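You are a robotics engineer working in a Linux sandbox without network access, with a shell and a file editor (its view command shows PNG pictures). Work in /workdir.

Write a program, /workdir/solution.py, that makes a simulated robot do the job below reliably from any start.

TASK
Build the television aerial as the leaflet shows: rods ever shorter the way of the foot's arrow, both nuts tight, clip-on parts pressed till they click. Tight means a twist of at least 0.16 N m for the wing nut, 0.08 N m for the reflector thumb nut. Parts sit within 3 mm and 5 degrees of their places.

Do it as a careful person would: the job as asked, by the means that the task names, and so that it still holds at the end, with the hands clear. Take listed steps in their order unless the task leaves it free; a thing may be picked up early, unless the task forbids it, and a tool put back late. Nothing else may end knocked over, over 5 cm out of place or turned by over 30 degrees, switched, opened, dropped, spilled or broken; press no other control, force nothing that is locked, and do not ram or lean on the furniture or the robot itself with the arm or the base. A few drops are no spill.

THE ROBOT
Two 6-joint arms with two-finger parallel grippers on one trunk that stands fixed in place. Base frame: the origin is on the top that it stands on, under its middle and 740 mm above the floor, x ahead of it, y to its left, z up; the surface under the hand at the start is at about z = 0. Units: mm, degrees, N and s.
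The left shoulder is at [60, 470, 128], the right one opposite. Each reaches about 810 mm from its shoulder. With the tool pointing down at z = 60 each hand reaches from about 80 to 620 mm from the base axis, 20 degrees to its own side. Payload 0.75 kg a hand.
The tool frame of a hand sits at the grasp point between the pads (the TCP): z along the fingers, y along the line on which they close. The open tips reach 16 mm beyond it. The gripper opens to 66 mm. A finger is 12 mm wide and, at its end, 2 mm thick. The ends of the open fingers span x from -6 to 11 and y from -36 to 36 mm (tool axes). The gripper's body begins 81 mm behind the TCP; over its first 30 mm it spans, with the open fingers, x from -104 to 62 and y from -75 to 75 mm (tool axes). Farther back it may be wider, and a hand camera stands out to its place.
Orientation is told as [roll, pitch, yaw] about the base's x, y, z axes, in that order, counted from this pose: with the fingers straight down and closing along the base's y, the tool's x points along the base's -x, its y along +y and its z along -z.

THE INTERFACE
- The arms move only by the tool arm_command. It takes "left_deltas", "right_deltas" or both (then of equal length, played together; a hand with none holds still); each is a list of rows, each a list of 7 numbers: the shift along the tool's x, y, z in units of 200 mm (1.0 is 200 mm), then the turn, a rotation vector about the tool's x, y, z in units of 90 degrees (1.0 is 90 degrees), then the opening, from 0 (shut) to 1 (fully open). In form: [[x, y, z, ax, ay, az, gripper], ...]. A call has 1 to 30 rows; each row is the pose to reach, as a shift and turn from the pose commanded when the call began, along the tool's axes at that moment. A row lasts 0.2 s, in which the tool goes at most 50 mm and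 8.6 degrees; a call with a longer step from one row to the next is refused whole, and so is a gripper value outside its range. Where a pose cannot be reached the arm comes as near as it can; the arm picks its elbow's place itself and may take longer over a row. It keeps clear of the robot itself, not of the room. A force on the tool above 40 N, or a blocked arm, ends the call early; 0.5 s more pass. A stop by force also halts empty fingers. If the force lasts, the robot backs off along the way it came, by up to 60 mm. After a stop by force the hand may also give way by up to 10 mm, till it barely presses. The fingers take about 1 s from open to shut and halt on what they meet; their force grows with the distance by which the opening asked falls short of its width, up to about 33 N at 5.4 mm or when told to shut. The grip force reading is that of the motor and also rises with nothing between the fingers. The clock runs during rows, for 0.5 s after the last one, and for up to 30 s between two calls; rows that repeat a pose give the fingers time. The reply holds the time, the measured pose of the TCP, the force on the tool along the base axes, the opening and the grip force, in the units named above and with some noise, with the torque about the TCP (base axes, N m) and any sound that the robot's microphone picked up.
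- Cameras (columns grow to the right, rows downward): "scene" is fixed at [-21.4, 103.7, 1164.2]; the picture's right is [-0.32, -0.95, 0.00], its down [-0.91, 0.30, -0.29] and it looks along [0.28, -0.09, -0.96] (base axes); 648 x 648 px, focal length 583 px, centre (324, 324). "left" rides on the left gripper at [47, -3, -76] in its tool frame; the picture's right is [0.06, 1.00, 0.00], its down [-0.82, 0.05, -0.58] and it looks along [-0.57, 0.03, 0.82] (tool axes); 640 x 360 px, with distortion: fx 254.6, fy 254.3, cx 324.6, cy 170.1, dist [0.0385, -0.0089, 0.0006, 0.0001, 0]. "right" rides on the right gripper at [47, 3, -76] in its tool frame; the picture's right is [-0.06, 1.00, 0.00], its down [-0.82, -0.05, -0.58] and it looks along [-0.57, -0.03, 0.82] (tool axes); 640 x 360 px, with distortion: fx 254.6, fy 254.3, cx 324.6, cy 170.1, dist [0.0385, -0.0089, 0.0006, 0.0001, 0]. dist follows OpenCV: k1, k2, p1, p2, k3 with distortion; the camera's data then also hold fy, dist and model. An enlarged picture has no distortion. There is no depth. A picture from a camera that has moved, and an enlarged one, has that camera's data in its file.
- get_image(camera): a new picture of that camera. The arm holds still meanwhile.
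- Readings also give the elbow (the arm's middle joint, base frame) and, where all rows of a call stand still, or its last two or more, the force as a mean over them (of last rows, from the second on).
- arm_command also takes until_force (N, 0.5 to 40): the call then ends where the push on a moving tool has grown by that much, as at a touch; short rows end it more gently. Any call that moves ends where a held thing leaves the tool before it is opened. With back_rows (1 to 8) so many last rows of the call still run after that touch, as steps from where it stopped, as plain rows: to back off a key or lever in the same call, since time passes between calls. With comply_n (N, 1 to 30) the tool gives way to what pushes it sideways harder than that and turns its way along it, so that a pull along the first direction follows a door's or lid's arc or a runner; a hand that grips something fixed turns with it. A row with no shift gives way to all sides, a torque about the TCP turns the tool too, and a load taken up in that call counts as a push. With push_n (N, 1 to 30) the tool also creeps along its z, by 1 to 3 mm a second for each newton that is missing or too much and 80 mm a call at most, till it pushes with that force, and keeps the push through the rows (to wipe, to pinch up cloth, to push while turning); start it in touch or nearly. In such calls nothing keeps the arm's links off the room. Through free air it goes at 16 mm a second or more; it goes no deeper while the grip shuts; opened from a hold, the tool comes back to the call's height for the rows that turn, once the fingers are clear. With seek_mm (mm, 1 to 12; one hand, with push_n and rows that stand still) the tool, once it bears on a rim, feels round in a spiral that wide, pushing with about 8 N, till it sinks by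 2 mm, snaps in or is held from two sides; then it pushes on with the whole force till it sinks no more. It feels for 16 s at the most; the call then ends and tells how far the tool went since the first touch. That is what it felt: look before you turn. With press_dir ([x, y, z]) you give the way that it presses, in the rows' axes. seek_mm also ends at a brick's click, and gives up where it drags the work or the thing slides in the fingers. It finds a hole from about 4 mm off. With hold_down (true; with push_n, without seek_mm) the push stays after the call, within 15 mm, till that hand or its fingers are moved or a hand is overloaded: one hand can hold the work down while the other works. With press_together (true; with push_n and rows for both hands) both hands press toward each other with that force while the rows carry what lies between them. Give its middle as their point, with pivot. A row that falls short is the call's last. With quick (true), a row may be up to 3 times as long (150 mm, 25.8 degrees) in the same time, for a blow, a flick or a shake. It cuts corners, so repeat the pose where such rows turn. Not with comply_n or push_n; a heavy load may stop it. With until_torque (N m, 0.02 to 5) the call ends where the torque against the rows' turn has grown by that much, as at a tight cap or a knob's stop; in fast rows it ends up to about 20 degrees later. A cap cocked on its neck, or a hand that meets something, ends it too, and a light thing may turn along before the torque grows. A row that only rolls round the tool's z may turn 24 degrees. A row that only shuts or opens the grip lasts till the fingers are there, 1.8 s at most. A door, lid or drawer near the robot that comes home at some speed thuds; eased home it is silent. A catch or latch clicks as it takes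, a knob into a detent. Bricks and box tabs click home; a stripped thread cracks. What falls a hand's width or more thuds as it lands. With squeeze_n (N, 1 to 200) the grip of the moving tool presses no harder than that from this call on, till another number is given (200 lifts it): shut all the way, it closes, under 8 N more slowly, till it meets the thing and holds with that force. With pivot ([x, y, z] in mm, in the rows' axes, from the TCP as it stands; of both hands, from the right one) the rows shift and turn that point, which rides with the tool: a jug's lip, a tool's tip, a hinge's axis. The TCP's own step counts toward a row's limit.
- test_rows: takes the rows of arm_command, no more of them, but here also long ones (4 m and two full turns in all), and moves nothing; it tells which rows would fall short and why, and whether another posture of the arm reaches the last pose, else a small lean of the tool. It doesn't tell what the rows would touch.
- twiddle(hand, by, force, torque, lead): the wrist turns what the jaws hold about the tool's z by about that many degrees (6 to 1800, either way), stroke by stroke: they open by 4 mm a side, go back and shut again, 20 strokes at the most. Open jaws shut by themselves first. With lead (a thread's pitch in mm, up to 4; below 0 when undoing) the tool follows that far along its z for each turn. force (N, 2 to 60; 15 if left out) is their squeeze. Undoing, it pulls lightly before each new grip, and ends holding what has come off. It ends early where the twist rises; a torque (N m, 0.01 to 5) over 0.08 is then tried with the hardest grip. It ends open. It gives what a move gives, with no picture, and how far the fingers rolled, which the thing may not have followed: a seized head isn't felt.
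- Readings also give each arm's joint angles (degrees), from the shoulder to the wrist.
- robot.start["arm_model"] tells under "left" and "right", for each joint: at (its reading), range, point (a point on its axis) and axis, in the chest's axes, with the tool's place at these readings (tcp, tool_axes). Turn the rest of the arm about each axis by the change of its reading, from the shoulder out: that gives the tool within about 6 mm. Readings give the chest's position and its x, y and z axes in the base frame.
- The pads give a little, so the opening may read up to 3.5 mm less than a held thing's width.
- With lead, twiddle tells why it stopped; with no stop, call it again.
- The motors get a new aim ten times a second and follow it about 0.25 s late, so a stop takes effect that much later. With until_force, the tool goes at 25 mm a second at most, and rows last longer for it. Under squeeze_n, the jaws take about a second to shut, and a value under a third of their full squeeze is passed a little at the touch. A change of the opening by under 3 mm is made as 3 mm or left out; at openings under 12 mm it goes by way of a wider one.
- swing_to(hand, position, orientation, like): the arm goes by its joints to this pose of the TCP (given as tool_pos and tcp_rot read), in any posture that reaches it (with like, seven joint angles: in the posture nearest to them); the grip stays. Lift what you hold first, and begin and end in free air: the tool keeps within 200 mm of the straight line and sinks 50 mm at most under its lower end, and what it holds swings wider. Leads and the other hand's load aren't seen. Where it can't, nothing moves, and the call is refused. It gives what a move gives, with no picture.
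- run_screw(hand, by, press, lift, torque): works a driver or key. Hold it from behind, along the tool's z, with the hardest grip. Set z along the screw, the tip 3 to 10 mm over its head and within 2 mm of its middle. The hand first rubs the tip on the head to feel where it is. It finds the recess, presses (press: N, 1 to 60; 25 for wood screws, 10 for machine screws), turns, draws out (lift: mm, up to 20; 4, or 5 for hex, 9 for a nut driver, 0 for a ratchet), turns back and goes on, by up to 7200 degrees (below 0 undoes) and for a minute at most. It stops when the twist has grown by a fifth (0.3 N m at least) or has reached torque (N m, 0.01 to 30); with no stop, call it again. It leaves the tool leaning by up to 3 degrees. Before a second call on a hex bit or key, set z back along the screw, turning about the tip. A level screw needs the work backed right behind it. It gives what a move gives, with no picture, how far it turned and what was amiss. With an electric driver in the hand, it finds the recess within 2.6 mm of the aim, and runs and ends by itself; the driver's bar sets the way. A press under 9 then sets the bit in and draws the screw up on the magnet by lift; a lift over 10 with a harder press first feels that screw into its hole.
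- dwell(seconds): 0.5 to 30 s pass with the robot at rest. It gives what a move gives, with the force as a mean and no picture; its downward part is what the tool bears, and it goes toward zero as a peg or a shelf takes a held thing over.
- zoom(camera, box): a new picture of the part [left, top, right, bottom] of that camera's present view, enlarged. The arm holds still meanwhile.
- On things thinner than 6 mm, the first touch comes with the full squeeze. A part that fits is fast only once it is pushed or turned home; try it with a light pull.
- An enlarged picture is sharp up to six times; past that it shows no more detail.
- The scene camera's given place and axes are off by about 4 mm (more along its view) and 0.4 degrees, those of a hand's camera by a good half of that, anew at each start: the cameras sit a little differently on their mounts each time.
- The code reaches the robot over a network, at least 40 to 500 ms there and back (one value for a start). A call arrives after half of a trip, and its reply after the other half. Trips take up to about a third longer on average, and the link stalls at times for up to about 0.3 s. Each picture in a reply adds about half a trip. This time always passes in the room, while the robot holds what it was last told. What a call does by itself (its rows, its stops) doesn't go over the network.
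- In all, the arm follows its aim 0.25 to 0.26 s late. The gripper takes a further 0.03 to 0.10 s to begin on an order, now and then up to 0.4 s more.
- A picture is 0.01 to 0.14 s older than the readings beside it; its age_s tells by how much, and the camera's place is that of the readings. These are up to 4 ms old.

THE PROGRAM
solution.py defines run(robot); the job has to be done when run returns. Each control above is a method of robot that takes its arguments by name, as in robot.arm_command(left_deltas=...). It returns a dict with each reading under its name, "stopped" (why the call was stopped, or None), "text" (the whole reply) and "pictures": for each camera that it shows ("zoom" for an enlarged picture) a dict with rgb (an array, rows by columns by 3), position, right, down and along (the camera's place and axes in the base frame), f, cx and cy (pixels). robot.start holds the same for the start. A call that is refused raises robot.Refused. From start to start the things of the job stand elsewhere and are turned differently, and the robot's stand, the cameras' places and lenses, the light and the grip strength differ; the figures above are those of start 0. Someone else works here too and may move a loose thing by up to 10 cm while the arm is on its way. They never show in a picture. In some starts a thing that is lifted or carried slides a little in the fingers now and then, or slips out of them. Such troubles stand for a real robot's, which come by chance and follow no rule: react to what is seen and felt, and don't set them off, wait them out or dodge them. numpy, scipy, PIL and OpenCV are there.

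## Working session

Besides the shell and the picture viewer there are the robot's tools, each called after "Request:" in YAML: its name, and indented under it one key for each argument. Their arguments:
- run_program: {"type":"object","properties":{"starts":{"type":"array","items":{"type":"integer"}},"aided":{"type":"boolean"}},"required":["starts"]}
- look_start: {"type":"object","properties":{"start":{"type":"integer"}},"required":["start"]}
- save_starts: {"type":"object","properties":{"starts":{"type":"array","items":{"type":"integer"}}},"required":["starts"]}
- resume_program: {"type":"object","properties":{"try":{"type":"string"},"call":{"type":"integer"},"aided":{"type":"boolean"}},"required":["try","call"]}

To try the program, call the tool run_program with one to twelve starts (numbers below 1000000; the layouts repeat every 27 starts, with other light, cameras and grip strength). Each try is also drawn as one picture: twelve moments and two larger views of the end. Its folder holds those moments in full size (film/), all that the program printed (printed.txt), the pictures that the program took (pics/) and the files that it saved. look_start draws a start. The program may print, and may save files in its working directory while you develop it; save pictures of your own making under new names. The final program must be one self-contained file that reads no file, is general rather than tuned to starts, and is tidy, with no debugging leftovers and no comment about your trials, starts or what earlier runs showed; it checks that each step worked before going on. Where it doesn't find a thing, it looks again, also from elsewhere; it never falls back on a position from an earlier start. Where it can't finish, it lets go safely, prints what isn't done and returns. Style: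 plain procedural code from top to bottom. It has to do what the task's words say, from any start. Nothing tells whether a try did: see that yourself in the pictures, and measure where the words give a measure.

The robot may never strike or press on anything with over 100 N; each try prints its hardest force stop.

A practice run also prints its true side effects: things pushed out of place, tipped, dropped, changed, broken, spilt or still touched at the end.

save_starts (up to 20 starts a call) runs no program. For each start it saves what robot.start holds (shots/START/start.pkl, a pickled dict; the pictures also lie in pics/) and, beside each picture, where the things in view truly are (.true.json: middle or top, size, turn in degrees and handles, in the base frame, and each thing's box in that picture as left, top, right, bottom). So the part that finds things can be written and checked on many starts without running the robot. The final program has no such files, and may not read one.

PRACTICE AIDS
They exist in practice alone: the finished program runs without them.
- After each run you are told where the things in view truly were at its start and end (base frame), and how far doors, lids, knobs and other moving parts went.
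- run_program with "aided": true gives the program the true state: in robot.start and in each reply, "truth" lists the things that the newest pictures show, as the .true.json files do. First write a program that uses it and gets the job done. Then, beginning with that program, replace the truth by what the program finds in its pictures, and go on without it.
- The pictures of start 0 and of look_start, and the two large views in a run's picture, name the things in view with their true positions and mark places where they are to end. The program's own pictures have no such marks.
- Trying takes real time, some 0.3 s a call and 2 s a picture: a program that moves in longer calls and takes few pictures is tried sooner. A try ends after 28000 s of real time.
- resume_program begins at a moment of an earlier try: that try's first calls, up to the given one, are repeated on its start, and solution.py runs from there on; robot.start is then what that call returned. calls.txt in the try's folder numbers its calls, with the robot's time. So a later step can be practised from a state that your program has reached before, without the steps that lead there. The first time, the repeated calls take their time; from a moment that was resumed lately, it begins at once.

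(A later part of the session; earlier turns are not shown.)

```bash
cd /workdir; cat src/50_arm.py src/60_look.py
```

```text
# ---------------------------------------------------------------- moving the arms
# Poses are true ones in the room; joint angles are as the motors read them.

RIG = {"heard": ""}
FULL_WIDTH = 66.0
PAD = np.array([3.0, 0.0, 16.0])   # the middle of the fingers' ends, in the tool's frame
REST = np.array([-8.0, -42.0, 122.0, 0.0, 95.0, 0.0])
STIFFNESS = np.array([43.0, 265.0, 227.0, 10.0, 37.0, 10.4])  # N m per radian
MODEL_SPREAD = np.array([3.0] * 6 + [0.5] * 3 + [12, 12, 2, 0.2, 0.2, 0.4] + [2, 2, 2, 0.3, 0.3, 0.3])


class Trouble(Exception):
    """A step has not worked."""


def small_pose(six):
    return pose(six[:3], cv2.Rodrigues(np.radians(six[3:]))[0])


def joint_errors(model, q):
    """What the joints truly stand at beyond their readings: a fixed part, and a droop under the arm's weight."""
    upper, fore = np.sin(np.radians(q[..., 1] + 11)), np.sin(np.radians(q[..., 1] + q[..., 2]))
    tool, none = np.sin(np.radians(q[..., 1] + q[..., 2] + q[..., 4])), np.zeros_like(upper)
    droop = [none, model[6] * (0.6 * upper + 0.4 * fore), model[7] * fore, none, model[8] * tool, none]
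    return model[:6] + np.stack(droop, -1)


def modelled_pose(hand, q, model):
    return small_pose(model[9:15]) @ links(hand, q + joint_errors(model, q))[-1] @ small_pose(model[15:])


def pose_for(hand, q):
    return ARM[hand]["trim"] @ modelled_pose(hand, q, ARM[hand]["model"])


def joints_for(hand, T):
    model = ARM[hand]["model"]
    q = posture(hand, inv(ARM[hand]["trim"] @ small_pose(model[9:15])) @ T @ inv(small_pose(model[15:])))
    return q - joint_errors(model, q - joint_errors(model, q))


def update_pose(hand):
    arm = ARM[hand]
    arm["T"] = pose_for(hand, arm["q"])
    if arm["held"]:
        WORLD[arm["held"]]["T"] = arm["T"] @ arm["grip"]


def forget_trim(hand):
    """Drops the correction that the camera has given to the hand's pose: it holds only near where it was measured."""
    ARM[hand]["trim"] = np.eye(4)
    update_pose(hand)


def take_readings(reply):
    RIG["heard"] += str(reply.get("heard", ""))
    for hand, arm in ARM.items():
        arm["q"] = posture(hand, tool_pose(reply[hand + "_tool_pos"], reply[hand + "_tcp_rot"]))
        arm["width"] = reply[hand + "_grip_width"]
        arm["force"] = np.array(reply.get(hand + "_mean force", reply[hand + "_wrist_force"]))
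        arm["torque"] = np.array(reply[hand + "_ft_torque"])
        update_pose(hand)
    return reply


def connect(robot):
    RIG["robot"] = robot
    for hand, arm in ARM.items():
        arm.update(model=np.zeros(len(MODEL_SPREAD)), trim=np.eye(4), held=None, hold=None, among=None, opening=FULL_WIDTH, known=False,
                   bias=np.zeros(6), samples=[])
    take_readings(robot.start)
    for hand, arm in ARM.items():
        lose_command(hand)
        arm["mount"] = inv(arm["T"]) @ camera_pose(robot.start["pictures"][hand])
    RIG["arms at start"] = arm_bodies("left") + arm_bodies("right") + fixtures()


def command_for(hand, q, way=0):
    """The command at which the joints come to rest at q, after turning this way (-1, 0 or 1 each) against friction."""
    reach = np.sin(np.radians(q[1] + 11))
    sag, sticking = np.array([0, 0.58 + 0.9 * reach, 0.37, 0, 0.05, 0]), np.array([0.17, 0.46 + 0.58 * reach, 0.37, 0.16, 0.16, 0.17])
    return q - sag - ARM[hand]["bias"] + sticking * way


def lose_command(hand):
    """After a stop or a feeling move, the arm's command is only known to be near where the arm stands."""
    arm = ARM[hand]
    arm.update(goal=arm["q"], sent=command_for(hand, arm["q"]), known=False)


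def row_for(start, T, opening):
    step = inv(start) @ T
    return [*(step[:3, 3] / 200), *(rotvec(step) / (np.pi / 2)), opening / FULL_WIDTH]


def play(hand, commands, **options):
    """Sends joint commands as rows of tool poses, with rows in between where a step is too long."""
    arm = ARM[hand]
    while len(commands):
        start, rows = links(hand, arm["sent"])[-1], []
        q, T = arm["sent"], start
        while len(commands) and len(rows) < 30 and gap(start, T)[1] < 150:
            mm, degrees = gap(T, links(hand, commands[0])[-1])
            only_roll = np.allclose(q[:5], commands[0][:5])
            parts = int(max(mm / 40, degrees / (22 if only_roll or options.get("quick") else 7.5))) + 1
            q = q + (commands[0] - q) / parts
            commands = commands[1:] if parts == 1 else commands
            T = links(hand, q)[-1]
            rows.append(row_for(start, T, arm["opening"]))
        reply = take_readings(RIG["robot"].arm_command(**{hand + "_deltas": rows}, **options))
        arm["sent"] = q
        if reply["stopped"]:
            lose_command(hand)
            raise Trouble(f"the {hand} arm was stopped: {reply['stopped']}")


def leading(hand, postures):
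    """Commands that take the joints through the postures, each a little ahead by what friction holds back."""
    turned, way, commands = ARM[hand]["q"], np.zeros(6), []
    for q in postures:
        moved = np.abs(q - turned) > (0.06, 0.15, 0.15, 0.1, 0.12, 0.1)
        way, turned = np.where(moved, np.sign(q - turned), way), np.where(moved, q, turned)
        commands.append(command_for(hand, q, way))
    return commands


def follow(hand, postures, free=True):
    """Goes through the postures and eases off at the end, so that the joints do not creep on."""
    arm, commands = ARM[hand], leading(hand, postures)
    arm["goal"] = postures[-1]
    play(hand, commands + commands[-1:] * 2 + [command_for(hand, postures[-1])])
    miss = arm["q"] - postures[-1]
    if free and arm["known"]:
        arm["bias"] = arm["bias"] + 0.1 * np.clip(miss, -0.4, 0.4)
    elif free:
        arm["sent"] = arm["sent"] + 0.6 * np.clip(miss, -1.5, 1.5)


def line_postures(hand, start, end, pace):
    mm, degrees = gap(start, end)
    count = int(max(mm, 4 * degrees) / pace) + 1
    return list(joints_for(hand, np.array([between(start, end, (i + 1) / count) for i in range(count)])))


def move(hand, T, pace=8.0, free=True):
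    """Goes to T in a straight line, at pace mm a row; free tells that nothing is touched there."""
    postures = line_postures(hand, pose_for(hand, ARM[hand]["goal"]), T, pace)
    if joint_room(np.array(postures)).min() < -4:
        raise Trouble(f"the {hand} arm does not reach that far")
    follow(hand, postures, free)


def settle(hand, T, within, free=True):
    """Goes to T, and again while the fingertips miss it by more than so many mm along the tool's axes."""
    for tries in range(6):
        miss = apply(inv(T) @ ARM[hand]["T"], PAD) - PAD
        if tries == 5 or np.all(np.abs(miss) < within) and gap(T, ARM[hand]["T"])[1] < 2.5:
            return miss
        if tries == 2:
            regain_command(hand)
        move(hand, T, 3.0, free)


def set_fingers(hand, width, **options):
    arm, width = ARM[hand], float(np.clip(width, 0, FULL_WIDTH))
    if width != arm["opening"] or width > arm["width"] + 5:
        arm["opening"] = width
        play(hand, [arm["sent"]] * 2, **options)


def regain_command(hand):
    """Tells the arm anew which pose to hold, since commands that build on each other drift."""
    arm = ARM[hand]
    q = command_for(hand, arm["q"])
    T = links(hand, q)[-1]
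    try:
        reply = take_readings(RIG["robot"].swing_to(hand=hand, position=T[:3, 3].tolist(), like=np.insert(q, 2, 0).tolist(),
                                                    orientation=tool_angles(T).tolist()))
    except RIG["robot"].Refused:
        return
    arm.update(goal=arm["q"], sent=q, known=not reply["stopped"])


def guard_allows(hand, T, back):
    """Near the robot's own body, asks whether the arm would go to T, coming along its fingers from so far back."""
    if clearance(finger_bodies(T, 30) + [body_at(T, PALM)], robot_stands(), 90) >= 90:
        return True
    ends = [command_for(hand, joints_for(hand, T @ pose(-mm * EZ))) for mm in (back, -8)]
    postures = np.vstack([np.linspace(ARM[hand]["sent"], raised(hand, ends[0], 110, -50), 11), ends])
    poses = links(hand, postures)[-1]
    rows = np.array([row_for(poses[0], T, 30) for T in poses[1:]])
    for before, row in zip(rows, rows[1:]):
        row[3:6] = min(row[3:6], row[3:6] - 4 * unit(row[3:6]), key=lambda turn: np.linalg.norm(turn - before[3:6]))
    try:
        short = RIG["robot"].test_rows(**{hand + "_deltas": rows.tolist()}).get(hand + " hand would fall short", "")
    except RIG["robot"].Refused:
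        return False
    return "other arm" in short or not any(row in short.split("(")[0] for row in ("11", "12"))


def joint_line(hand, a, b, spacing):
    """Postures from a to b, so close that no part of the hand or its load goes further than spacing."""
    arm = ARM[hand]
    lever = max(110, WORLD[arm["held"]]["shape"]["radius"]) if arm["held"] else 110
    poses = links(hand, np.linspace(a, b, 5))[-1]
    length = sum(mm + lever * np.radians(degrees) for mm, degrees in map(gap, poses, poses[1:]))
    return np.linspace(a, b, int(length / spacing) + 2)[1:]


def arm_at(hand, q):
    """The fingers, the palm and the two links of the arm in this posture, and then what it holds."""
    arm, T = ARM[hand], pose_for(hand, q)
    load = [body_at(T @ arm["grip"], SHAPES[arm["held"]])] if arm["held"] else []
    return finger_bodies(T, arm["width"]) + [body_at(T, PALM)] + link_bodies(hand, q) + load


def others_arm(hand):
    return arm_at(OTHER[hand], ARM[OTHER[hand]]["q"])


def posture_is_free(hand, q, room):
    """Whether the arm and its load keep so far from all things, and twice as far from the other arm."""
    obstacles, mine = standing() + fixtures(), arm_at(hand, q)
    load = mine[5:]
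    return (hand_fits(hand, mine[2]["T"], ARM[hand]["width"], obstacles, room, room)
            and clearance(mine, others_arm(hand), 2 * room) >= 2 * room
            and (not load or lowest(load[0]) >= room and clearance(load, obstacles + mine[3:5], room) >= room))


def route_is_free(hand, route, ends, margin):
    """Whether the arm keeps the margin all the way; near the ends (poses of the tool) less will do."""
    qs = np.vstack([joint_line(hand, a, b, 14) for a, b in zip(route, route[1:])])
    poses = pose_for(hand, qs)
    for i in np.argsort(np.arange(1, len(qs) + 1) * 0.618 % 1):
        from_end = min(mm + 2 * degrees for mm, degrees in (gap(poses[i], end) for end in ends))
        if from_end > 3 and not posture_is_free(hand, qs[i], min(margin, 0.5 + 0.2 * from_end)):
            return False
    return True


def raised(hand, q, rise, inward):
    """The posture with the wrist higher and nearer to the shoulder, and the tool as level as it was."""
    T = links(hand, q)[-1]
    toward = unit((SHOULDER[hand] - T[:3, 3]) * [1, 1, 0])
    return np.clip(posture(hand, shifted(T, rise * EZ + inward * toward)), JOINT_RANGE[:, 0] + 1, JOINT_RANGE[:, 1] - 1)


def explored_route(hand, start, end, tries):
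    """Grows a tree of free moves from either end, till the two can be joined."""
    trees, ends, dice = ([[start]], [[end]]), pose_for(hand, np.array([start, end])), np.random.default_rng(0)
    weights = np.array([1, 1, 1, 0.5, 0.5, 0.35])
    for _ in range(tries):
        aim = start + dice.random(6) * (end - start) + dice.normal(size=6) * 22 / weights
        aim, ways = np.clip(aim, JOINT_RANGE[:, 0] + 1, JOINT_RANGE[:, 1] - 1), []
        for tree in trees:
            way = min(tree, key=lambda way: np.linalg.norm((aim - way[-1]) * weights))
            step = aim - way[-1]
            q = way[-1] + step * min(1, dice.uniform(5, 35) / np.linalg.norm(step * weights))
            if route_is_free(hand, [way[-1], q], ends, 8):
                tree.append(way + [q])
            ways.append(tree[-1] if tree[-1][-1] is q else way)
        if route_is_free(hand, [ways[0][-1], ways[1][-1]], ends, 8):
            return ways[0] + ways[1][::-1]
    return None


def find_route(hand, start, end, apart, tries):
    """Postures that lead from start to end: by the shortest of some plain detours, or else by exploring."""
    if clearance(arm_at(hand, end), others_arm(hand), apart) < apart or not posture_is_free(hand, end, 0.5):
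        return None
    detours = [(0, 0), (50, 0), (100, 30), (160, 70), (60, 100), (220, 140), (140, 200), (120, -70)]
    ups, downs = ([[raised(hand, q, *detour)] if any(detour) else [] for detour in detours] for q in (start, end))
    routes = [[start] + a + b + [end] for a, b in itertools.product(ups, downs)]
    routes += [[start] + a + [np.r_[a[0][:5], end[5]]] + b + [end] for a, b in zip(ups[1:], downs[1:])]
    routes += [[start] + a + [np.r_[b[0][:5], start[5]]] + b + [end] for a, b in zip(ups[1:], downs[1:])]
    routes.sort(key=lambda route: np.abs(np.diff(route, axis=0))[:, :3].sum())
    ends = pose_for(hand, np.array([start, end]))
    free = (route for margin in (22, 10) for route in routes if route_is_free(hand, route, ends, margin))
    return next(free, None) or explored_route(hand, start, end, tries)


def try_travel(hand, T, tries=0, ask_for_way=True):
    """Takes the hand through free air to T; the other arm makes way if it has to. Tells whether there is a way."""
    arm, other = ARM[hand], OTHER[hand]
    end = joints_for(hand, T)
    if arm["known"] and np.abs(end - arm["goal"]).max() < 0.5:
        return True
    if np.linalg.norm(T[:3, 3] - arm["T"][:3, 3]) > 100:
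        forget_trim(hand)
        end = joints_for(hand, T)
    may_ask = ask_for_way and not ARM[other]["held"] and not ARM[other]["among"] and not resting(other)
    route = may_ask and find_route(hand, arm["goal"], end, 50, 0)
    if not route and may_ask:
        try_travel(other, rest_pose(other), tries, False)
    route = route or find_route(hand, arm["goal"], end, 18, tries)
    if not route:
        return False
    regain_command(hand)
    postures = []
    for a, b in zip(route, route[1:]):
        shares = np.linspace(0, 1, len(joint_line(hand, a, b, 24 if arm["held"] else 32)) + 3)[1:]
        postures += [a + (b - a) * (0.5 - 0.5 * np.cos(np.pi * t)) for t in shares]
    follow(hand, postures)
    if np.abs(arm["q"] - end).max() > 4:
        lose_command(hand)
        raise Trouble(f"the {hand} arm has not arrived")
    return True


def travel(hand, T):
    if not try_travel(hand, T, 400):
        raise Trouble(f"the {hand} arm has no free way")


def travel_to_any(hand, poses):
    """Takes the hand to the first of the poses to which there is a way, and opens it there. Tells whether there is one."""
    first, again = itertools.tee(itertools.islice((T for T in poses if guard_allows(hand, T, 0)), 6))
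    arrived = any(try_travel(hand, T) for T in first) or any(try_travel(hand, T, 150) for T in itertools.islice(again, 2))
    if arrived:
        set_fingers(hand, FULL_WIDTH)
    return arrived


def rest_pose(hand):
    return modelled_pose(hand, REST, ARM[hand]["model"])


def resting(hand):
    return np.abs(ARM[hand]["goal"] - REST).max() < 3


def rest(hand):
    if not resting(hand):
        travel(hand, rest_pose(hand))


# ---------------------------------------------------------------- taking pictures

SCENE = {}   # the fixed camera
POOR_EYES = []   # places from which a hand's camera has not made things out
BENCH = np.array([(x, y, z) for x in (10, 620) for y in (-700, 600) for z in (0, 60)], float)


def zoom(camera, box):
    return RIG["robot"].zoom(camera=camera, box=[round(float(edge), 1) for edge in box])["pictures"]["zoom"]


def scene_view(points=BENCH, scale=3):
    """The fixed camera's view of all the points, pieced together from enlarged pictures."""
    whole, side = SCENE["picture"], 648 // scale
    centre = np.array([whole["cx"], whole["cy"]])
    pixels = project({"f": whole["f"], "centre": centre}, apply(inv(SCENE["T"]), points))
    low, high = np.clip(pixels.min(0), 0, 640).astype(int), np.clip(pixels.max(0) + 1, 8, 648).astype(int)
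    hull, size = cv2.convexHull(pixels.astype(np.float32)), np.maximum(high - low, 8) * scale
    image = np.zeros((size[1], size[0], 3), np.uint8)
    for corner in itertools.product(*(np.minimum(range(a, max(b, a + 1), side), 648 - side) for a, b in zip(low, high))):
        square = np.float32(corner + side * np.array([(0, 0), (1, 0), (1, 1), (0, 1)]))
        if cv2.intersectConvexConvex(hull, square)[0] > 0:
            tile = zoom("scene", [*corner, *square[2]])
            gain = whole["f"] * scale / tile["f"]
            shift = (centre - low) * scale - 0.5 - gain * (np.array([tile["cx"], tile["cy"]]) - 0.5)
            cv2.warpAffine(tile["rgb"], np.c_[gain * np.eye(2), np.round(shift, 2)], tuple(size.tolist()), image,
                           cv2.INTER_NEAREST, cv2.BORDER_TRANSPARENT)
    cx, cy = (centre - low) * scale
    view = make_view({"rgb": image, "f": whole["f"] * scale, "cx": cx, "cy": cy}, SCENE)
    view["blind"] = arm_bodies("left") + arm_bodies("right") + robot_stands()
    return view


def hand_camera(hand):
    arm = ARM[hand]
    return {"T": arm["T"] @ arm["mount"], "hand": hand, "q": arm["q"]}


def hand_view(camera, aim=None, size=None):
    """A hand camera's view of so many mm round the aim, or all that it sees."""
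    box = [0, 0, 640, 360]
    if aim is not None:
        local = apply(inv(camera["T"]), aim)
        flat = local[:2] / max(local[2], 1)
        pixel = np.array([324.6, 170.1]) + 254.5 * flat * (1 + 0.035 * min(flat @ flat, 2))
        half = np.clip(0.5 * size * 254.5 / max(local[2], 1), 30, 180) * np.array([16 / 9, 1])
        pixel = np.clip(pixel, half, np.array([640, 360]) - half)
        box = [*(pixel - half), *(pixel + half)]
    return dict(make_view(zoom(camera["hand"], box), camera), blind=blind_spots(camera))


def blind_spots(camera):
    """What of the robot may hide things from a hand's camera; its own fingers go with the camera."""
    arm = ARM[camera["hand"]]
    fingers = finger_bodies(inv(arm["mount"]), arm["width"], FINGERS_SEEN)
    other = arm_bodies(OTHER[camera["hand"]])
    return ([dict(body, rides=True, halo=1.0) for body in fingers]
            + [dict(body, halo=2.0) for body in other] + robot_stands())


def letdowns(eyes):
    """How often the view from about each of these places has been of no use."""
    return sum((np.linalg.norm(eyes - eye, axis=-1) < 55 for eye in POOR_EYES), np.zeros(eyes.shape[:-1]))


def viewpoints(hand, aim, distances, elevations, points=()):
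    """The reachable tool poses from which the hand's camera sees the aim, and as many of the points as can be."""
    arm, poses = ARM[hand], []
    rays = [inv(arm["mount"] @ pose(R=rot(EX, pitch))) for pitch in ((8, 21) if len(points) else (8,))]
    for distance, elevation, azimuth, ray in itertools.product(distances, elevations, range(0, 360, 20), rays):
        back = rot(EZ, azimuth) @ rot(EY, -elevation) @ EX
        T = frame(aim + distance * back, rot(EZ, azimuth) @ EY, -back)
        poses.append(T @ joint_turn(2, np.arange(0, 360, 30)) @ ray)
    poses = np.concatenate(poses)
    qs = joints_for(hand, poses)
    poses, qs = poses[joint_room(qs) > 3], qs[joint_room(qs) > 3]
    cost = np.abs(qs - arm["q"]) @ [1, 1, 1, 0.5, 0.5, 0.2] + 8 * np.maximum(15 - joint_room(qs), 0) + 1.5 * np.abs(qs[:, 3])
    cost += 250 * letdowns((poses @ arm["mount"])[:, :3, 3])
    if len(points):
        screens = [body for body in standing() + fixtures() if np.linalg.norm(middle(body) - aim) < 120 + body["shape"]["radius"]]
        shares = np.array([seen_share(hand, T, FULL_WIDTH, points, screens) for T in poses])
        good = shares > 0.55 * shares.max(initial=0)
        poses, cost = poses[good], (cost - 700 * shares)[good]
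    return poses[np.argsort(cost)]


def seen_share(hand, T, width, points, screens):
    """Which share of the points the hand's camera would see with the tool at T."""
    camera = T @ ARM[hand]["mount"]
    local = apply(inv(camera), points)
    inside = np.all(np.abs(local[:, :2]) < local[:, 2:] * [1.05, 0.6], 1)
    return np.mean(inside & in_sight(camera[:3, 3], points, finger_bodies(T, width - 3, FINGERS_SEEN) + screens))


def in_sight(eye, points, bodies):
    free = np.ones(len(points), bool)
    for body in bodies:
        free &= ~hidden(points, eye, body, -0.3)
    return free


def go_and_look(hand, aim, distances=(270,), elevations=(70, 55), points=(), margin=30):
    """Takes the hand to where its camera sees the aim from above. Tells whether there is such a place."""
    obstacles, mount = standing() + fixtures(), ARM[hand]["mount"]
    return travel_to_any(hand, (T for T in viewpoints(hand, aim, distances, elevations, points)
                                if T[2, 3] > 15 + 4 * margin and hand_fits(hand, T, FULL_WIDTH, obstacles, margin)
                                and in_sight((T @ mount)[:3, 3], np.array([aim + 30 * EZ]), fixtures()).all()))
```

```bash
cd /workdir; cat src/70_find.py
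```

```text
# ---------------------------------------------------------------- finding things whose place is not known
# A colour is a range of log(red / green), log(blue / green) and log brightness, in the light that makes the mat MAT.

MAT = np.array([-0.33, -0.14, 0.0], np.float32)
COLOURS = {"metal": ((-0.15, 0.05), (-0.12, 0.05), (-0.25, 2)), "grey": ((-0.08, 0.02), (-0.04, 0.04), (-0.15, 0.9)),
           "white": ((-0.08, 0.05), (-0.1, 0.03), (0.2, 2)), "black": ((-0.12, 0.05), (-0.06, 0.06), (-3, -0.35)),
           "dark": ((-0.1, 0.05), (-0.05, 0.08), (-3, -0.1)), "red": ((0.6, 2), (-0.25, 0.05), (-0.8, 0.4)),
           "orange": ((0.35, 0.8), (-1.1, -0.45), (-0.5, 0.5)), "yellow": ((0, 0.2), (-2, -0.8), (-0.35, 0.7)),
           "green": ((-1.1, -0.5), (-0.8, -0.35), (-0.7, 0.3)), "blue": ((-0.7, -0.25), (0.38, 0.9), (-0.7, 0.3)),
           "brass": ((-0.05, 0.3), (-1.1, -0.58), (-0.8, 0.3)), "board": ((-0.5, -0.3), (-0.55, -0.32), (-0.8, -0.2)),
           "mat": ((-0.4, -0.26), (-0.18, -0.1), (-0.35, 0.3)), "wood": ((0.05, 0.25), (-0.42, -0.22), (-0.5, 0.4)),
           "mixed": ((-0.5, 0.7), (-1, 0.1), (-2, 0.3))}
LABELS = {colour: i + 1 for i, colour in enumerate(COLOURS)}
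LIGHT = {}   # camera -> how it shows the mat

UPRIGHT, UPTURNED, ON_SIDE, ON_END = np.eye(3), rot(EX, 180), rot(EX, 90), rot(EY, 90)
# For each part, in the order of the search: the colour and the point to look for, and the ways in which it may lie,
# each with the turn about the vertical after which it looks the same again.
LOOKS = {"foot": ("black", (0, 0, 30), [(rot(EZ, yaw), 90) for yaw in (0, 90, 180, 270)]),
         "dipole": ("black", (0, 0, 12), [(UPRIGHT, 180), (UPTURNED, 180), (ON_END, 360)]),
         "reflector": ("black", (-15, 0, 0), [(UPRIGHT, 360), (ON_END.T, 360), (rot(EY, 115), 360)]),
         "lid": ("grey", (0, 0, 0), [(UPRIGHT, 180), (UPTURNED, 180)]),
         "boom": ("metal", (0, 0, -7.5), [(UPRIGHT, 180)]),
         "mast": ("metal", (0, 0, 50), [(ON_SIDE, 360), (UPRIGHT, 180), (rot(EY, 77), 360)]),
         **{colour: (colour, (0, 0, 2), [(UPRIGHT, 180), (ON_END, 360), (rot(EY, 120), 360), (UPTURNED, 180)]) for colour in RODS},
         "balun": ("board", (0, 0, 2), [(UPRIGHT, 180), (rot(EX, 120), 360), (rot(EY, 116), 360)]),
         "clamp": ("metal", (0, 0, 0), [(UPRIGHT, 180), (UPTURNED, 180), (ON_SIDE, 360), (ON_END, 360)]),
         "wing nut": ("metal", (0, 0, 7), [(ON_SIDE, 360), (UPRIGHT, 180), (UPTURNED, 180), (rot(EX, 124), 360)]),
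         "thumb nut": ("brass", (0, 0, 8), [(UPRIGHT, 1), (UPTURNED, 1), (ON_SIDE, 360)]),
         "cap": ("red", (0, 0, 8), [(UPRIGHT, 1), (UPTURNED, 1), (ON_SIDE, 360)])}
PLATES = ("mat", "dark", "wood")   # colours of faces on which things may lie


def tints(image):
    red, green, blue = np.moveaxis(np.log(image + 12), -1, 0)
    return np.stack([red - green, blue - green, np.log(image.mean(-1) + 12)], -1)


def likeness(tint, colour):
    low, high = np.array(COLOURS[colour], np.float32).T
    beyond = np.maximum(np.maximum(low - tint, tint - high), 0) / np.array([0.07, 0.07, 0.18], np.float32)
    return 1 / (1 + np.sum(beyond * beyond, -1)) ** 1.5


def paint(view, bodies, skip=()):
    """A picture of the bodies in which each pixel holds the label of its colour."""
    canvas, back = np.zeros(view["size"][::-1], np.uint8), inv(view["camera"]["T"])
    for body in bodies:
        for solid in sorted(body["shape"]["solids"], key=lambda s: -s["size"]):
            corners = apply(back @ body["T"], solid["corners"])
            if corners[:, 2].max() > 20 and solid["colour"] not in skip:
                corners[:, 2] = np.maximum(corners[:, 2], 5)
                hull = cv2.convexHull(np.int32(16 * np.clip(project(view, corners), -2e4, 2e4)))
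                cv2.fillConvexPoly(canvas, hull, LABELS[solid["colour"]], shift=4)
    return canvas


def light_of(view):
    """How the view shows the mat; where too little of it is in sight, as that camera last did."""
    name, tint = view["camera"].get("hand", "scene"), tints(view["image"][::5, ::5])
    if "board" in WORLD:
        mat = paint(view, [*WORLD.values(), *blind(view)])[::5, ::5] == LABELS["mat"]
        if mat.sum() > 400:
            LIGHT[name] = np.median(tint[mat], 0)
    green = tint[..., 0] + tint[..., 1]
    return LIGHT.get(name, np.median(tint[green <= np.percentile(green, 20)], 0))


def free_pixels(level, known):
    return level["clear"] & (cv2.dilate(paint(level, known, PLATES), np.ones((3, 3))) == 0)


def level_view(view, low, high, scale, known=()):
    """The view as from the same eye looking straight down, of the bench from low to high at scale pixels a mm."""
    eye, down = view["camera"]["T"][:3, 3], UPTURNED
    out = {"camera": {"T": pose(eye, down)}, "f": scale * (eye[2] - 12), "faint": view["faint"], "scale": scale,
           "centre": scale * np.array([eye[0] - low[0], high[1] - eye[1]]),
           "size": np.int32(scale * np.subtract(high, low)[:2])}
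    lenses = [np.array([[v["f"], 0, v["centre"][0]], [0, v["f"], v["centre"][1]], [0, 0, 1]]) for v in (view, out)]
    warp, size = lenses[1] @ down.T @ view["camera"]["T"][:3, :3] @ np.linalg.inv(lenses[0]), out["size"].tolist()
    if "light" not in view:
        view["light"] = light_of(view)
        view["clear"] = cv2.erode(np.uint8((paint(view, blind(view)) == 0) & view["image"].any(2)), np.ones((9, 9)))
    out["image"] = cv2.warpPerspective(view["image"], warp, size, borderMode=cv2.BORDER_REPLICATE)
    out["clear"] = cv2.warpPerspective(view["clear"], warp, size) > 0
    out["free"] = free_pixels(out, known)
    out["tint"] = tints(out["image"]) - view["light"] + MAT
    coarse = cv2.resize(np.uint8(np.clip(128 + 80 * out["tint"], 0, 255)), None, fx=0.33 / scale, fy=0.33 / scale)
    ground = (np.float32(cv2.resize(cv2.medianBlur(coarse, 27), size)) - 128) / 80
    out["odd"] = np.minimum(np.linalg.norm((out["tint"] - ground) * np.float32([5, 5, 3]), axis=2), 1)
    return out


def support_height(points):
    """The height of the bench, a board or the foot's plate under each of the points."""
    height = np.zeros(len(points))
    for name in ("board", "tray", "foot"):
        if name in WORLD:
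            plate = WORLD[name]["shape"]["solids"][0]["corners"].max(0)
            inside = np.all(np.abs(apply(inv(WORLD[name]["T"]), points)[:, :2]) < plate[:2], 1)
            height[inside] = WORLD[name]["T"][2, 3] + plate[2]
    return height


def laid_down(T, shape, eye, reach=np.inf):
    """The pose moved along the line of sight till the shape, or so much of it round its middle, rests on what is under it."""
    points = apply(T, shape["probes"][np.linalg.norm(shape["probes"] - shape["centre"], axis=1) < reach])
    ray = eye - apply(T, shape["centre"])
    ground = support_height(points)
    rise = np.max(ground - points[:, 2]) if np.mean(ground > ground.min()) > 0.25 else ground.min() - points[:, 2].min()
    return shifted(T, ray / ray[2] * rise)


def slide(level, shape, T, reach, near=None):
    """Slides the shape over the level view by up to reach mm; gives the best score and pose.

    With near (a pixel), only what lies round that counts."""
    body, reach = body_at(T, shape), int(reach * level["scale"])
    if ("maps", id(shape)) not in level:
        wanted = {solid["colour"] for solid in shape["solids"]}
        colours = [np.where(level["free"], likeness(level["tint"], c), np.float32(0.25)) if c in wanted else None for c in COLOURS]
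        level["maps", id(shape)] = np.where(level["free"], edge_maps(level, 1), np.float32(0.25)), colours
    edges, colours = level["maps", id(shape)]
    _, pixels, normals, _ = outline(level, body, most=150 if near is None else 500, border=-reach)
    labels = paint(dict(level, f=level["f"] / 2, centre=level["centre"] / 2, size=level["size"] // 2), [body])
    inside = cv2.findNonZero(labels)
    inside = np.zeros((0, 2), int) if inside is None else inside.reshape(-1, 2)
    if near is not None:
        keep = np.flatnonzero(np.linalg.norm(pixels - near, axis=1) < 36 * level["scale"])
        pixels, normals = pixels[keep[::1 + len(keep) // 70]], normals[keep[::1 + len(keep) // 70]]
        inside = inside[np.linalg.norm(2 * inside - near, axis=1) < 36 * level["scale"]]
    if len(pixels) < 8 or not len(inside):
        return 0, T
    found = labels[inside[:, 1], inside[:, 0]]
    groups = [inside[found == label] for label in np.unique(found)]
    inside = np.vstack([g[np.linspace(0, len(g) - 1, 6 + 30 * len(g) // len(inside)).astype(int)] for g in groups])
    scores = (0.6 * slide_scores(edges, directions(normals), pixels, reach, level["size"])
              + 0.4 * slide_scores(colours, labels[inside[:, 1], inside[:, 0]] - 1, 2 * inside, reach, level["size"]))
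    v, u = np.unravel_index(np.argmax(scores), scores.shape)
    mm = (level["camera"]["T"][2, 3] - middle(body)[2]) / level["f"]
    return scores[v, u], shifted(T, mm * np.array([u - reach, reach - v, 0]))


def best_slide(level, shape, poses, reach, near=None):
    return max((slide(level, shape, T, reach, near) for T in poses), key=lambda result: result[0])


def turns_about(T, point, angles):
    return [pose(point, rot(EZ, angle)) @ pose(-point) @ T for angle in angles]


def whole_boom(level, T):
    """From a pose that lies somewhere along the boom, the one that has both ends right."""
    for _ in range(2):
        T = best_slide(level, SHAPES["boom"], [T @ pose(EX * x) for x in range(-200, 201, 20)], 11)[1]
        score, T = best_slide(level, SHAPES["boom"], turns_about(T, T[:3, 3], np.arange(-3, 4) * 0.4), 4)
    return score, T


def guesses(view, name, spot, known, reach=10):
    """The likeliest poses, with scores, of the part whose marked point shows near this spot of the bench."""
    _, anchor, rests = LOOKS[name]
    shape, eye = SHAPES[name], view["camera"]["T"][:3, 3]
    large, half = shape["radius"] > 40, (2 if name == "boom" else 1.2) * shape["radius"] + reach + 35
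    level = level_view(view, spot - half, spot + half, 1.0 if large else 1.5, known)
    near, found = project(level, apply(inv(level["camera"]["T"]), spot)) if large else None, []
    for rest, period in rests:
        starts = turns_about(pose(spot - rest @ anchor, rest), spot, range(0, period, 15))
        tries = [slide(level, shape, laid_down(T, shape, eye), reach, near) for T in starts]
        scores = np.array([score for score, _ in tries])
        peaks = np.flatnonzero((scores >= np.roll(scores, 1)) & (scores >= np.roll(scores, -1)) & (scores > 0.36))
        for score, T in (tries[i] for i in peaks[np.argsort(-scores[peaks])][:2]):
            for step in (4, 1.3) if large else (5,):
                score, T = best_slide(level, shape, turns_about(T, apply(T, anchor), np.arange(-2, 3) * step), 5)
            found.append((score, T))
    if name == "boom" and found:
        return [whole_boom(level, max(found, key=lambda f: f[0])[1])]
    if name == "mast":
        found = [best_slide(level, shape, [T @ pose(EZ * z) for z in (-30, -15, 0, 15, 30)], 8) if T[2, 2] < 0.5 else (score, T)
                 for score, T in found + [(0, T @ pose(EZ * 100, UPTURNED)) for _, T in found]]
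    return found


def seeds(level, name, count):
    """The spots of the bench that stand out most in the colour and size of the part, and by how much."""
    colour, scale = LOOKS[name][0], level["scale"]
    size = np.linalg.norm(np.ptp(np.vstack([s["corners"] for s in SHAPES[name]["solids"] if s["colour"] == colour]), axis=0))
    like = cv2.GaussianBlur(likeness(level["tint"], colour) * level["odd"] * level["free"], (0, 0), 2 * scale)
    _, patches, boxes, centres = cv2.connectedComponentsWithStats(np.uint8(like > 0.25))
    fitting = np.exp(-0.4 * np.abs(np.log(np.hypot(boxes[:, 2], boxes[:, 3]) / (scale * size)))) * (np.arange(len(boxes)) > 0)
    strength = cv2.GaussianBlur(like, (0, 0), 4.5 * scale) * np.float32(fitting)[patches]
    rows, columns = np.nonzero(patches)
    strength[rows, columns] *= 1 - 0.3 * np.tanh(np.hypot(*((columns, rows) - centres[patches[rows, columns]].T)) / (scale * size))
    strength[paint(level, [WORLD[n] for n in ("tray", "foot") if n in WORLD and n != name]) > 0] *= 0.4
    out = []
    while len(out) < count and strength.max() > 0.05:
        v, u = np.unravel_index(np.argmax(strength), strength.shape)
        out.append((strength[v, u], level["camera"]["T"][:3, 3] * [1, 1, 0] + [*((u, v) - level["centre"]) * [1, -1] / scale, 12]))
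        strength[patches == patches[v, u]] *= 0.6
        cv2.circle(strength, (int(u), int(v)), int(22 * scale), 0, -1)
    return out


def rest_tie(body):
    """A loose part lies on what is under it, about as flat as it does now; at a board's edge that is less sure."""
    up, points = np.abs(body["T"][2, :3]), apply(body["T"], body["shape"]["probes"])
    edge = np.ptp(support_height(points + 4 * np.sign(points - middle(body)))) > 1
    return tie(None, body, 6 - (2 if edge else 5) * up ** 8, 12 if edge else 4 + 6 * up)


def best_views(views, body, known):
    """The views, one a camera and three at most, that show the body best."""
    if len(views) == 1:
        return views
    worth, chosen = [], {}
    for view in views:
        local = apply(inv(view["camera"]["T"]), middle(body))
        off = np.abs(project(view, local) - view["size"] / 2) - view["size"] / 2
        near = local[2] > 20 and off.max() * local[2] < body["shape"]["radius"] * view["f"]
        points = apply(body["T"], body["shape"]["probes"][::1 + len(body["shape"]["probes"]) // 40])
        pixels = project(view, apply(inv(view["camera"]["T"]), points))
        inside = points[np.all((pixels > 0) & (pixels < view["size"]), 1) & near]
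        shown = in_sight(view["camera"]["T"][:3, 3], inside, [*known, *blind(view)]).sum() if len(inside) else 0
        worth.append(shown / len(points) * min(view["f"] / np.linalg.norm(local), 3))
    for i in np.argsort(worth)[::-1]:
        if worth[i] > 0.5 * max(worth):
            chosen.setdefault(id(views[i]["camera"]), views[i])
    return list(chosen.values())[:3]


def best_twin(views, body, known):
    """The boom either way round, on any face and slid along itself: the pose whose ends, pegs and stud the views bear out."""
    shape, slides, options = body["shape"], np.arange(-30, 30.1, 0.5), []
    for yaw, roll in itertools.product((0, 180), (0, 90, 180, 270)):
        T, evidence = body["T"] @ pose(-7.5 * EZ, rot(EZ, yaw) @ rot(EX, roll)) @ pose(7.5 * EZ), np.zeros(len(slides))
        for view in views:
            index, _, normals, _ = outline(view, body_at(T, shape), known, 4000, border=-40)
            across = np.abs(shape["along"][index, 0]) < 0.7
            pixels = project(view, apply(inv(view["camera"]["T"]) @ T, shape["points"][index[across]] + slides[:, None, None] * EX))
            sides = [np.clip(np.round(pixels + s * normals[across]), 0, view["size"] - 1).astype(int) for s in (-1.5, 1.5)]
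            a, b = (view["image"][side[..., 1], side[..., 0]] for side in sides)
            contrast = np.linalg.norm(a - b, axis=2) / (1.5 * (a + b).mean(2) + 90)
            strength = contrast ** 2 / (contrast ** 2 + (2 * view["faint"]) ** 2)
            evidence += (strength * np.all((pixels > 2) & (pixels < view["size"] - 3), 2)).sum(1)
        options.append((evidence.max() - np.median(evidence), T @ pose(slides[np.argmax(evidence)] * EX)))
    return max(options, key=lambda option: option[0])[1]


def colour_score(view, name, body, known):
    """How well the colours in and round the body's outline agree with it, and which share of it is in sight."""
    low = middle(body) - 1.3 * body["shape"]["radius"] - 35
    level = level_view(view, low, 2 * middle(body) - low, 1.0 if body["shape"]["radius"] > 40 else 1.5, known)
    labels, own = paint(level, [body]), LOOKS[name][0]
    likes = {colour: likeness(level["tint"][where], colour) for colour, label in LABELS.items()
             if (where := (labels == label) & level["free"]).any()}
    if own not in likes:
        return 0.0, 0.0
    ring = (cv2.dilate(labels, np.ones((11, 11))) > 0) & (cv2.dilate(labels, np.ones((5, 5))) == 0) & level["free"]
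    spill = np.sum(likeness(level["tint"][ring], own) * level["odd"][ring]) / (1 + ring.sum())
    return (likes[own].mean() + np.concatenate([*likes.values()]).mean()) / 2 - spill, level["free"][labels > 0].mean()


def wrong_end(view, body):
    """Whether the end of the cap that faces the camera is the other one, as told by the dark of its bore."""
    T = inv(view["camera"]["T"]) @ body["T"]
    facing = unit(T[:3, 3]) @ T[:3, 2]
    rings = [apply(T, circle((0, 0, 0 if facing > 0 else 17), EZ, diameter, 12)) for diameter in (5, 13)]
    pixels = [np.clip(project(view, ring), 0, view["size"] - 1).astype(int) for ring in rings]
    inner, outer = (view["image"][at[:, 1], at[:, 0]].mean() for at in pixels)
    return abs(facing) > 0.5 and (inner < 0.85 * outer) != (facing > 0)


def judge(views, name, T, known):
    """The part fitted to the views from this pose on, with how well its edges and colours agree with them."""
    body, eye = body_at(T, SHAPES[name], edges=0.0, colour=0.0, shown=0.0, seen=0, support=0.0), views[0]["camera"]["T"][:3, 3]
    body["T"] = laid_down(T, body["shape"], eye)
    views = best_views(views, body, known)
    if not views:
        return body
    fit(views, [body], [body], [rest_tie(body)], known, search=5 * (len(views) > 1), rounds=(9, 6))
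    if name == "boom":
        body["T"] = best_twin(views, body, known)
    _, matches = fit(views, [body], [body], [rest_tie(body)], known, rounds=(4, 3), most=1500)
    if len(views) == 1:
        body["T"] = laid_down(body["T"], body["shape"], eye)
    if body["seen"] > 25:
        colours, shares = np.array([colour_score(view, name, body, known) for view in views]).T
        body.update(edges=min(np.concatenate([m["weight"] for m in matches]).mean(), body["support"] + 0.05), shown=shares.max(),
                    colour=np.average(colours, weights=shares + 1e-6))
        body["edges"] -= 0.15 * (name == "cap" and wrong_end(views[0], body))
    return body


def recognise(views, name, spots, known, reach=10, also=()):
    """The best fit of the part near any of the spots, each of which goes with a view; or None."""
    found = sorted((g for view, spot in spots for g in guesses(view, name, spot, known, reach)), key=lambda g: -g[0])
    poses = [*also] + [T for score, T in found[:6] if score > max(0.4, found[0][0] - 0.15)]
    bodies = [judge(views, name, T, known) for T in poses]
    if name == "reflector" and bodies:   # its post and bars look the same with the channel on the other side
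        bodies.append(judge(views, name, max(bodies, key=lambda body: body["edges"])["T"] @ pose(-68 * EX, rot(EZ, 180)), known))
    for body in bodies:
        rivals = max(b["seen"] for b in bodies if np.linalg.norm(middle(b) - middle(body)) < 20 + 0.5 * b["shape"]["radius"])
        body["score"] = body["edges"] + 0.5 * body["colour"]
        body["rank"] = body["score"] + 0.2 * body["shown"] - 0.6 * (body["edges"] - 0.3) * (1 - body["seen"] / max(rivals, 1))
    return max(bodies, key=lambda body: body["rank"], default=None)


def find_fixtures(view):
    """Finds the kit's board, the tray of leads and the leaflet, and corrects the fixed camera's pose by the board."""
    level = level_view(view, (-150, -1150), (850, 900), 0.4)
    score, T = best_slide(level, SHAPES["board"], [pose((340, 0, 0), rot(EZ, yaw)) for yaw in range(-100, -79, 2)], 330)
    board = WORLD["board"] = body_at(T, SHAPES["board"])
    fit([view], [board], [board, SCENE], [tie(None, SCENE, 5, 0.5), tie(None, board, (9, 9, 0.01), (0.01, 0.01, 2))],
        rounds=(14, 8, 4), most=600)
    if board["matched"] < 0.4:
        raise Trouble("the kit's board is not in sight")
    del view["light"]
    whole = dict(make_view(SCENE["picture"], SCENE), blind=RIG["arms at start"])
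    level = level_view(whole, (-150, -1150), (1250, 900), 0.4)
    for name, places in (("tray", [(580, 0, 0)]), ("leaflet", [(x, 185, 0) for x in range(-160, 161, 40)])):
        T = best_slide(level, SHAPES[name], [board["T"] @ pose(place) for place in places], 30)[1]
        body = WORLD[name] = body_at(T, SHAPES[name])
        fit([view, whole], [body], [body], [tie(None, body, (20, 20, 0.01), (0.01, 0.01, 3))], search=15)
```

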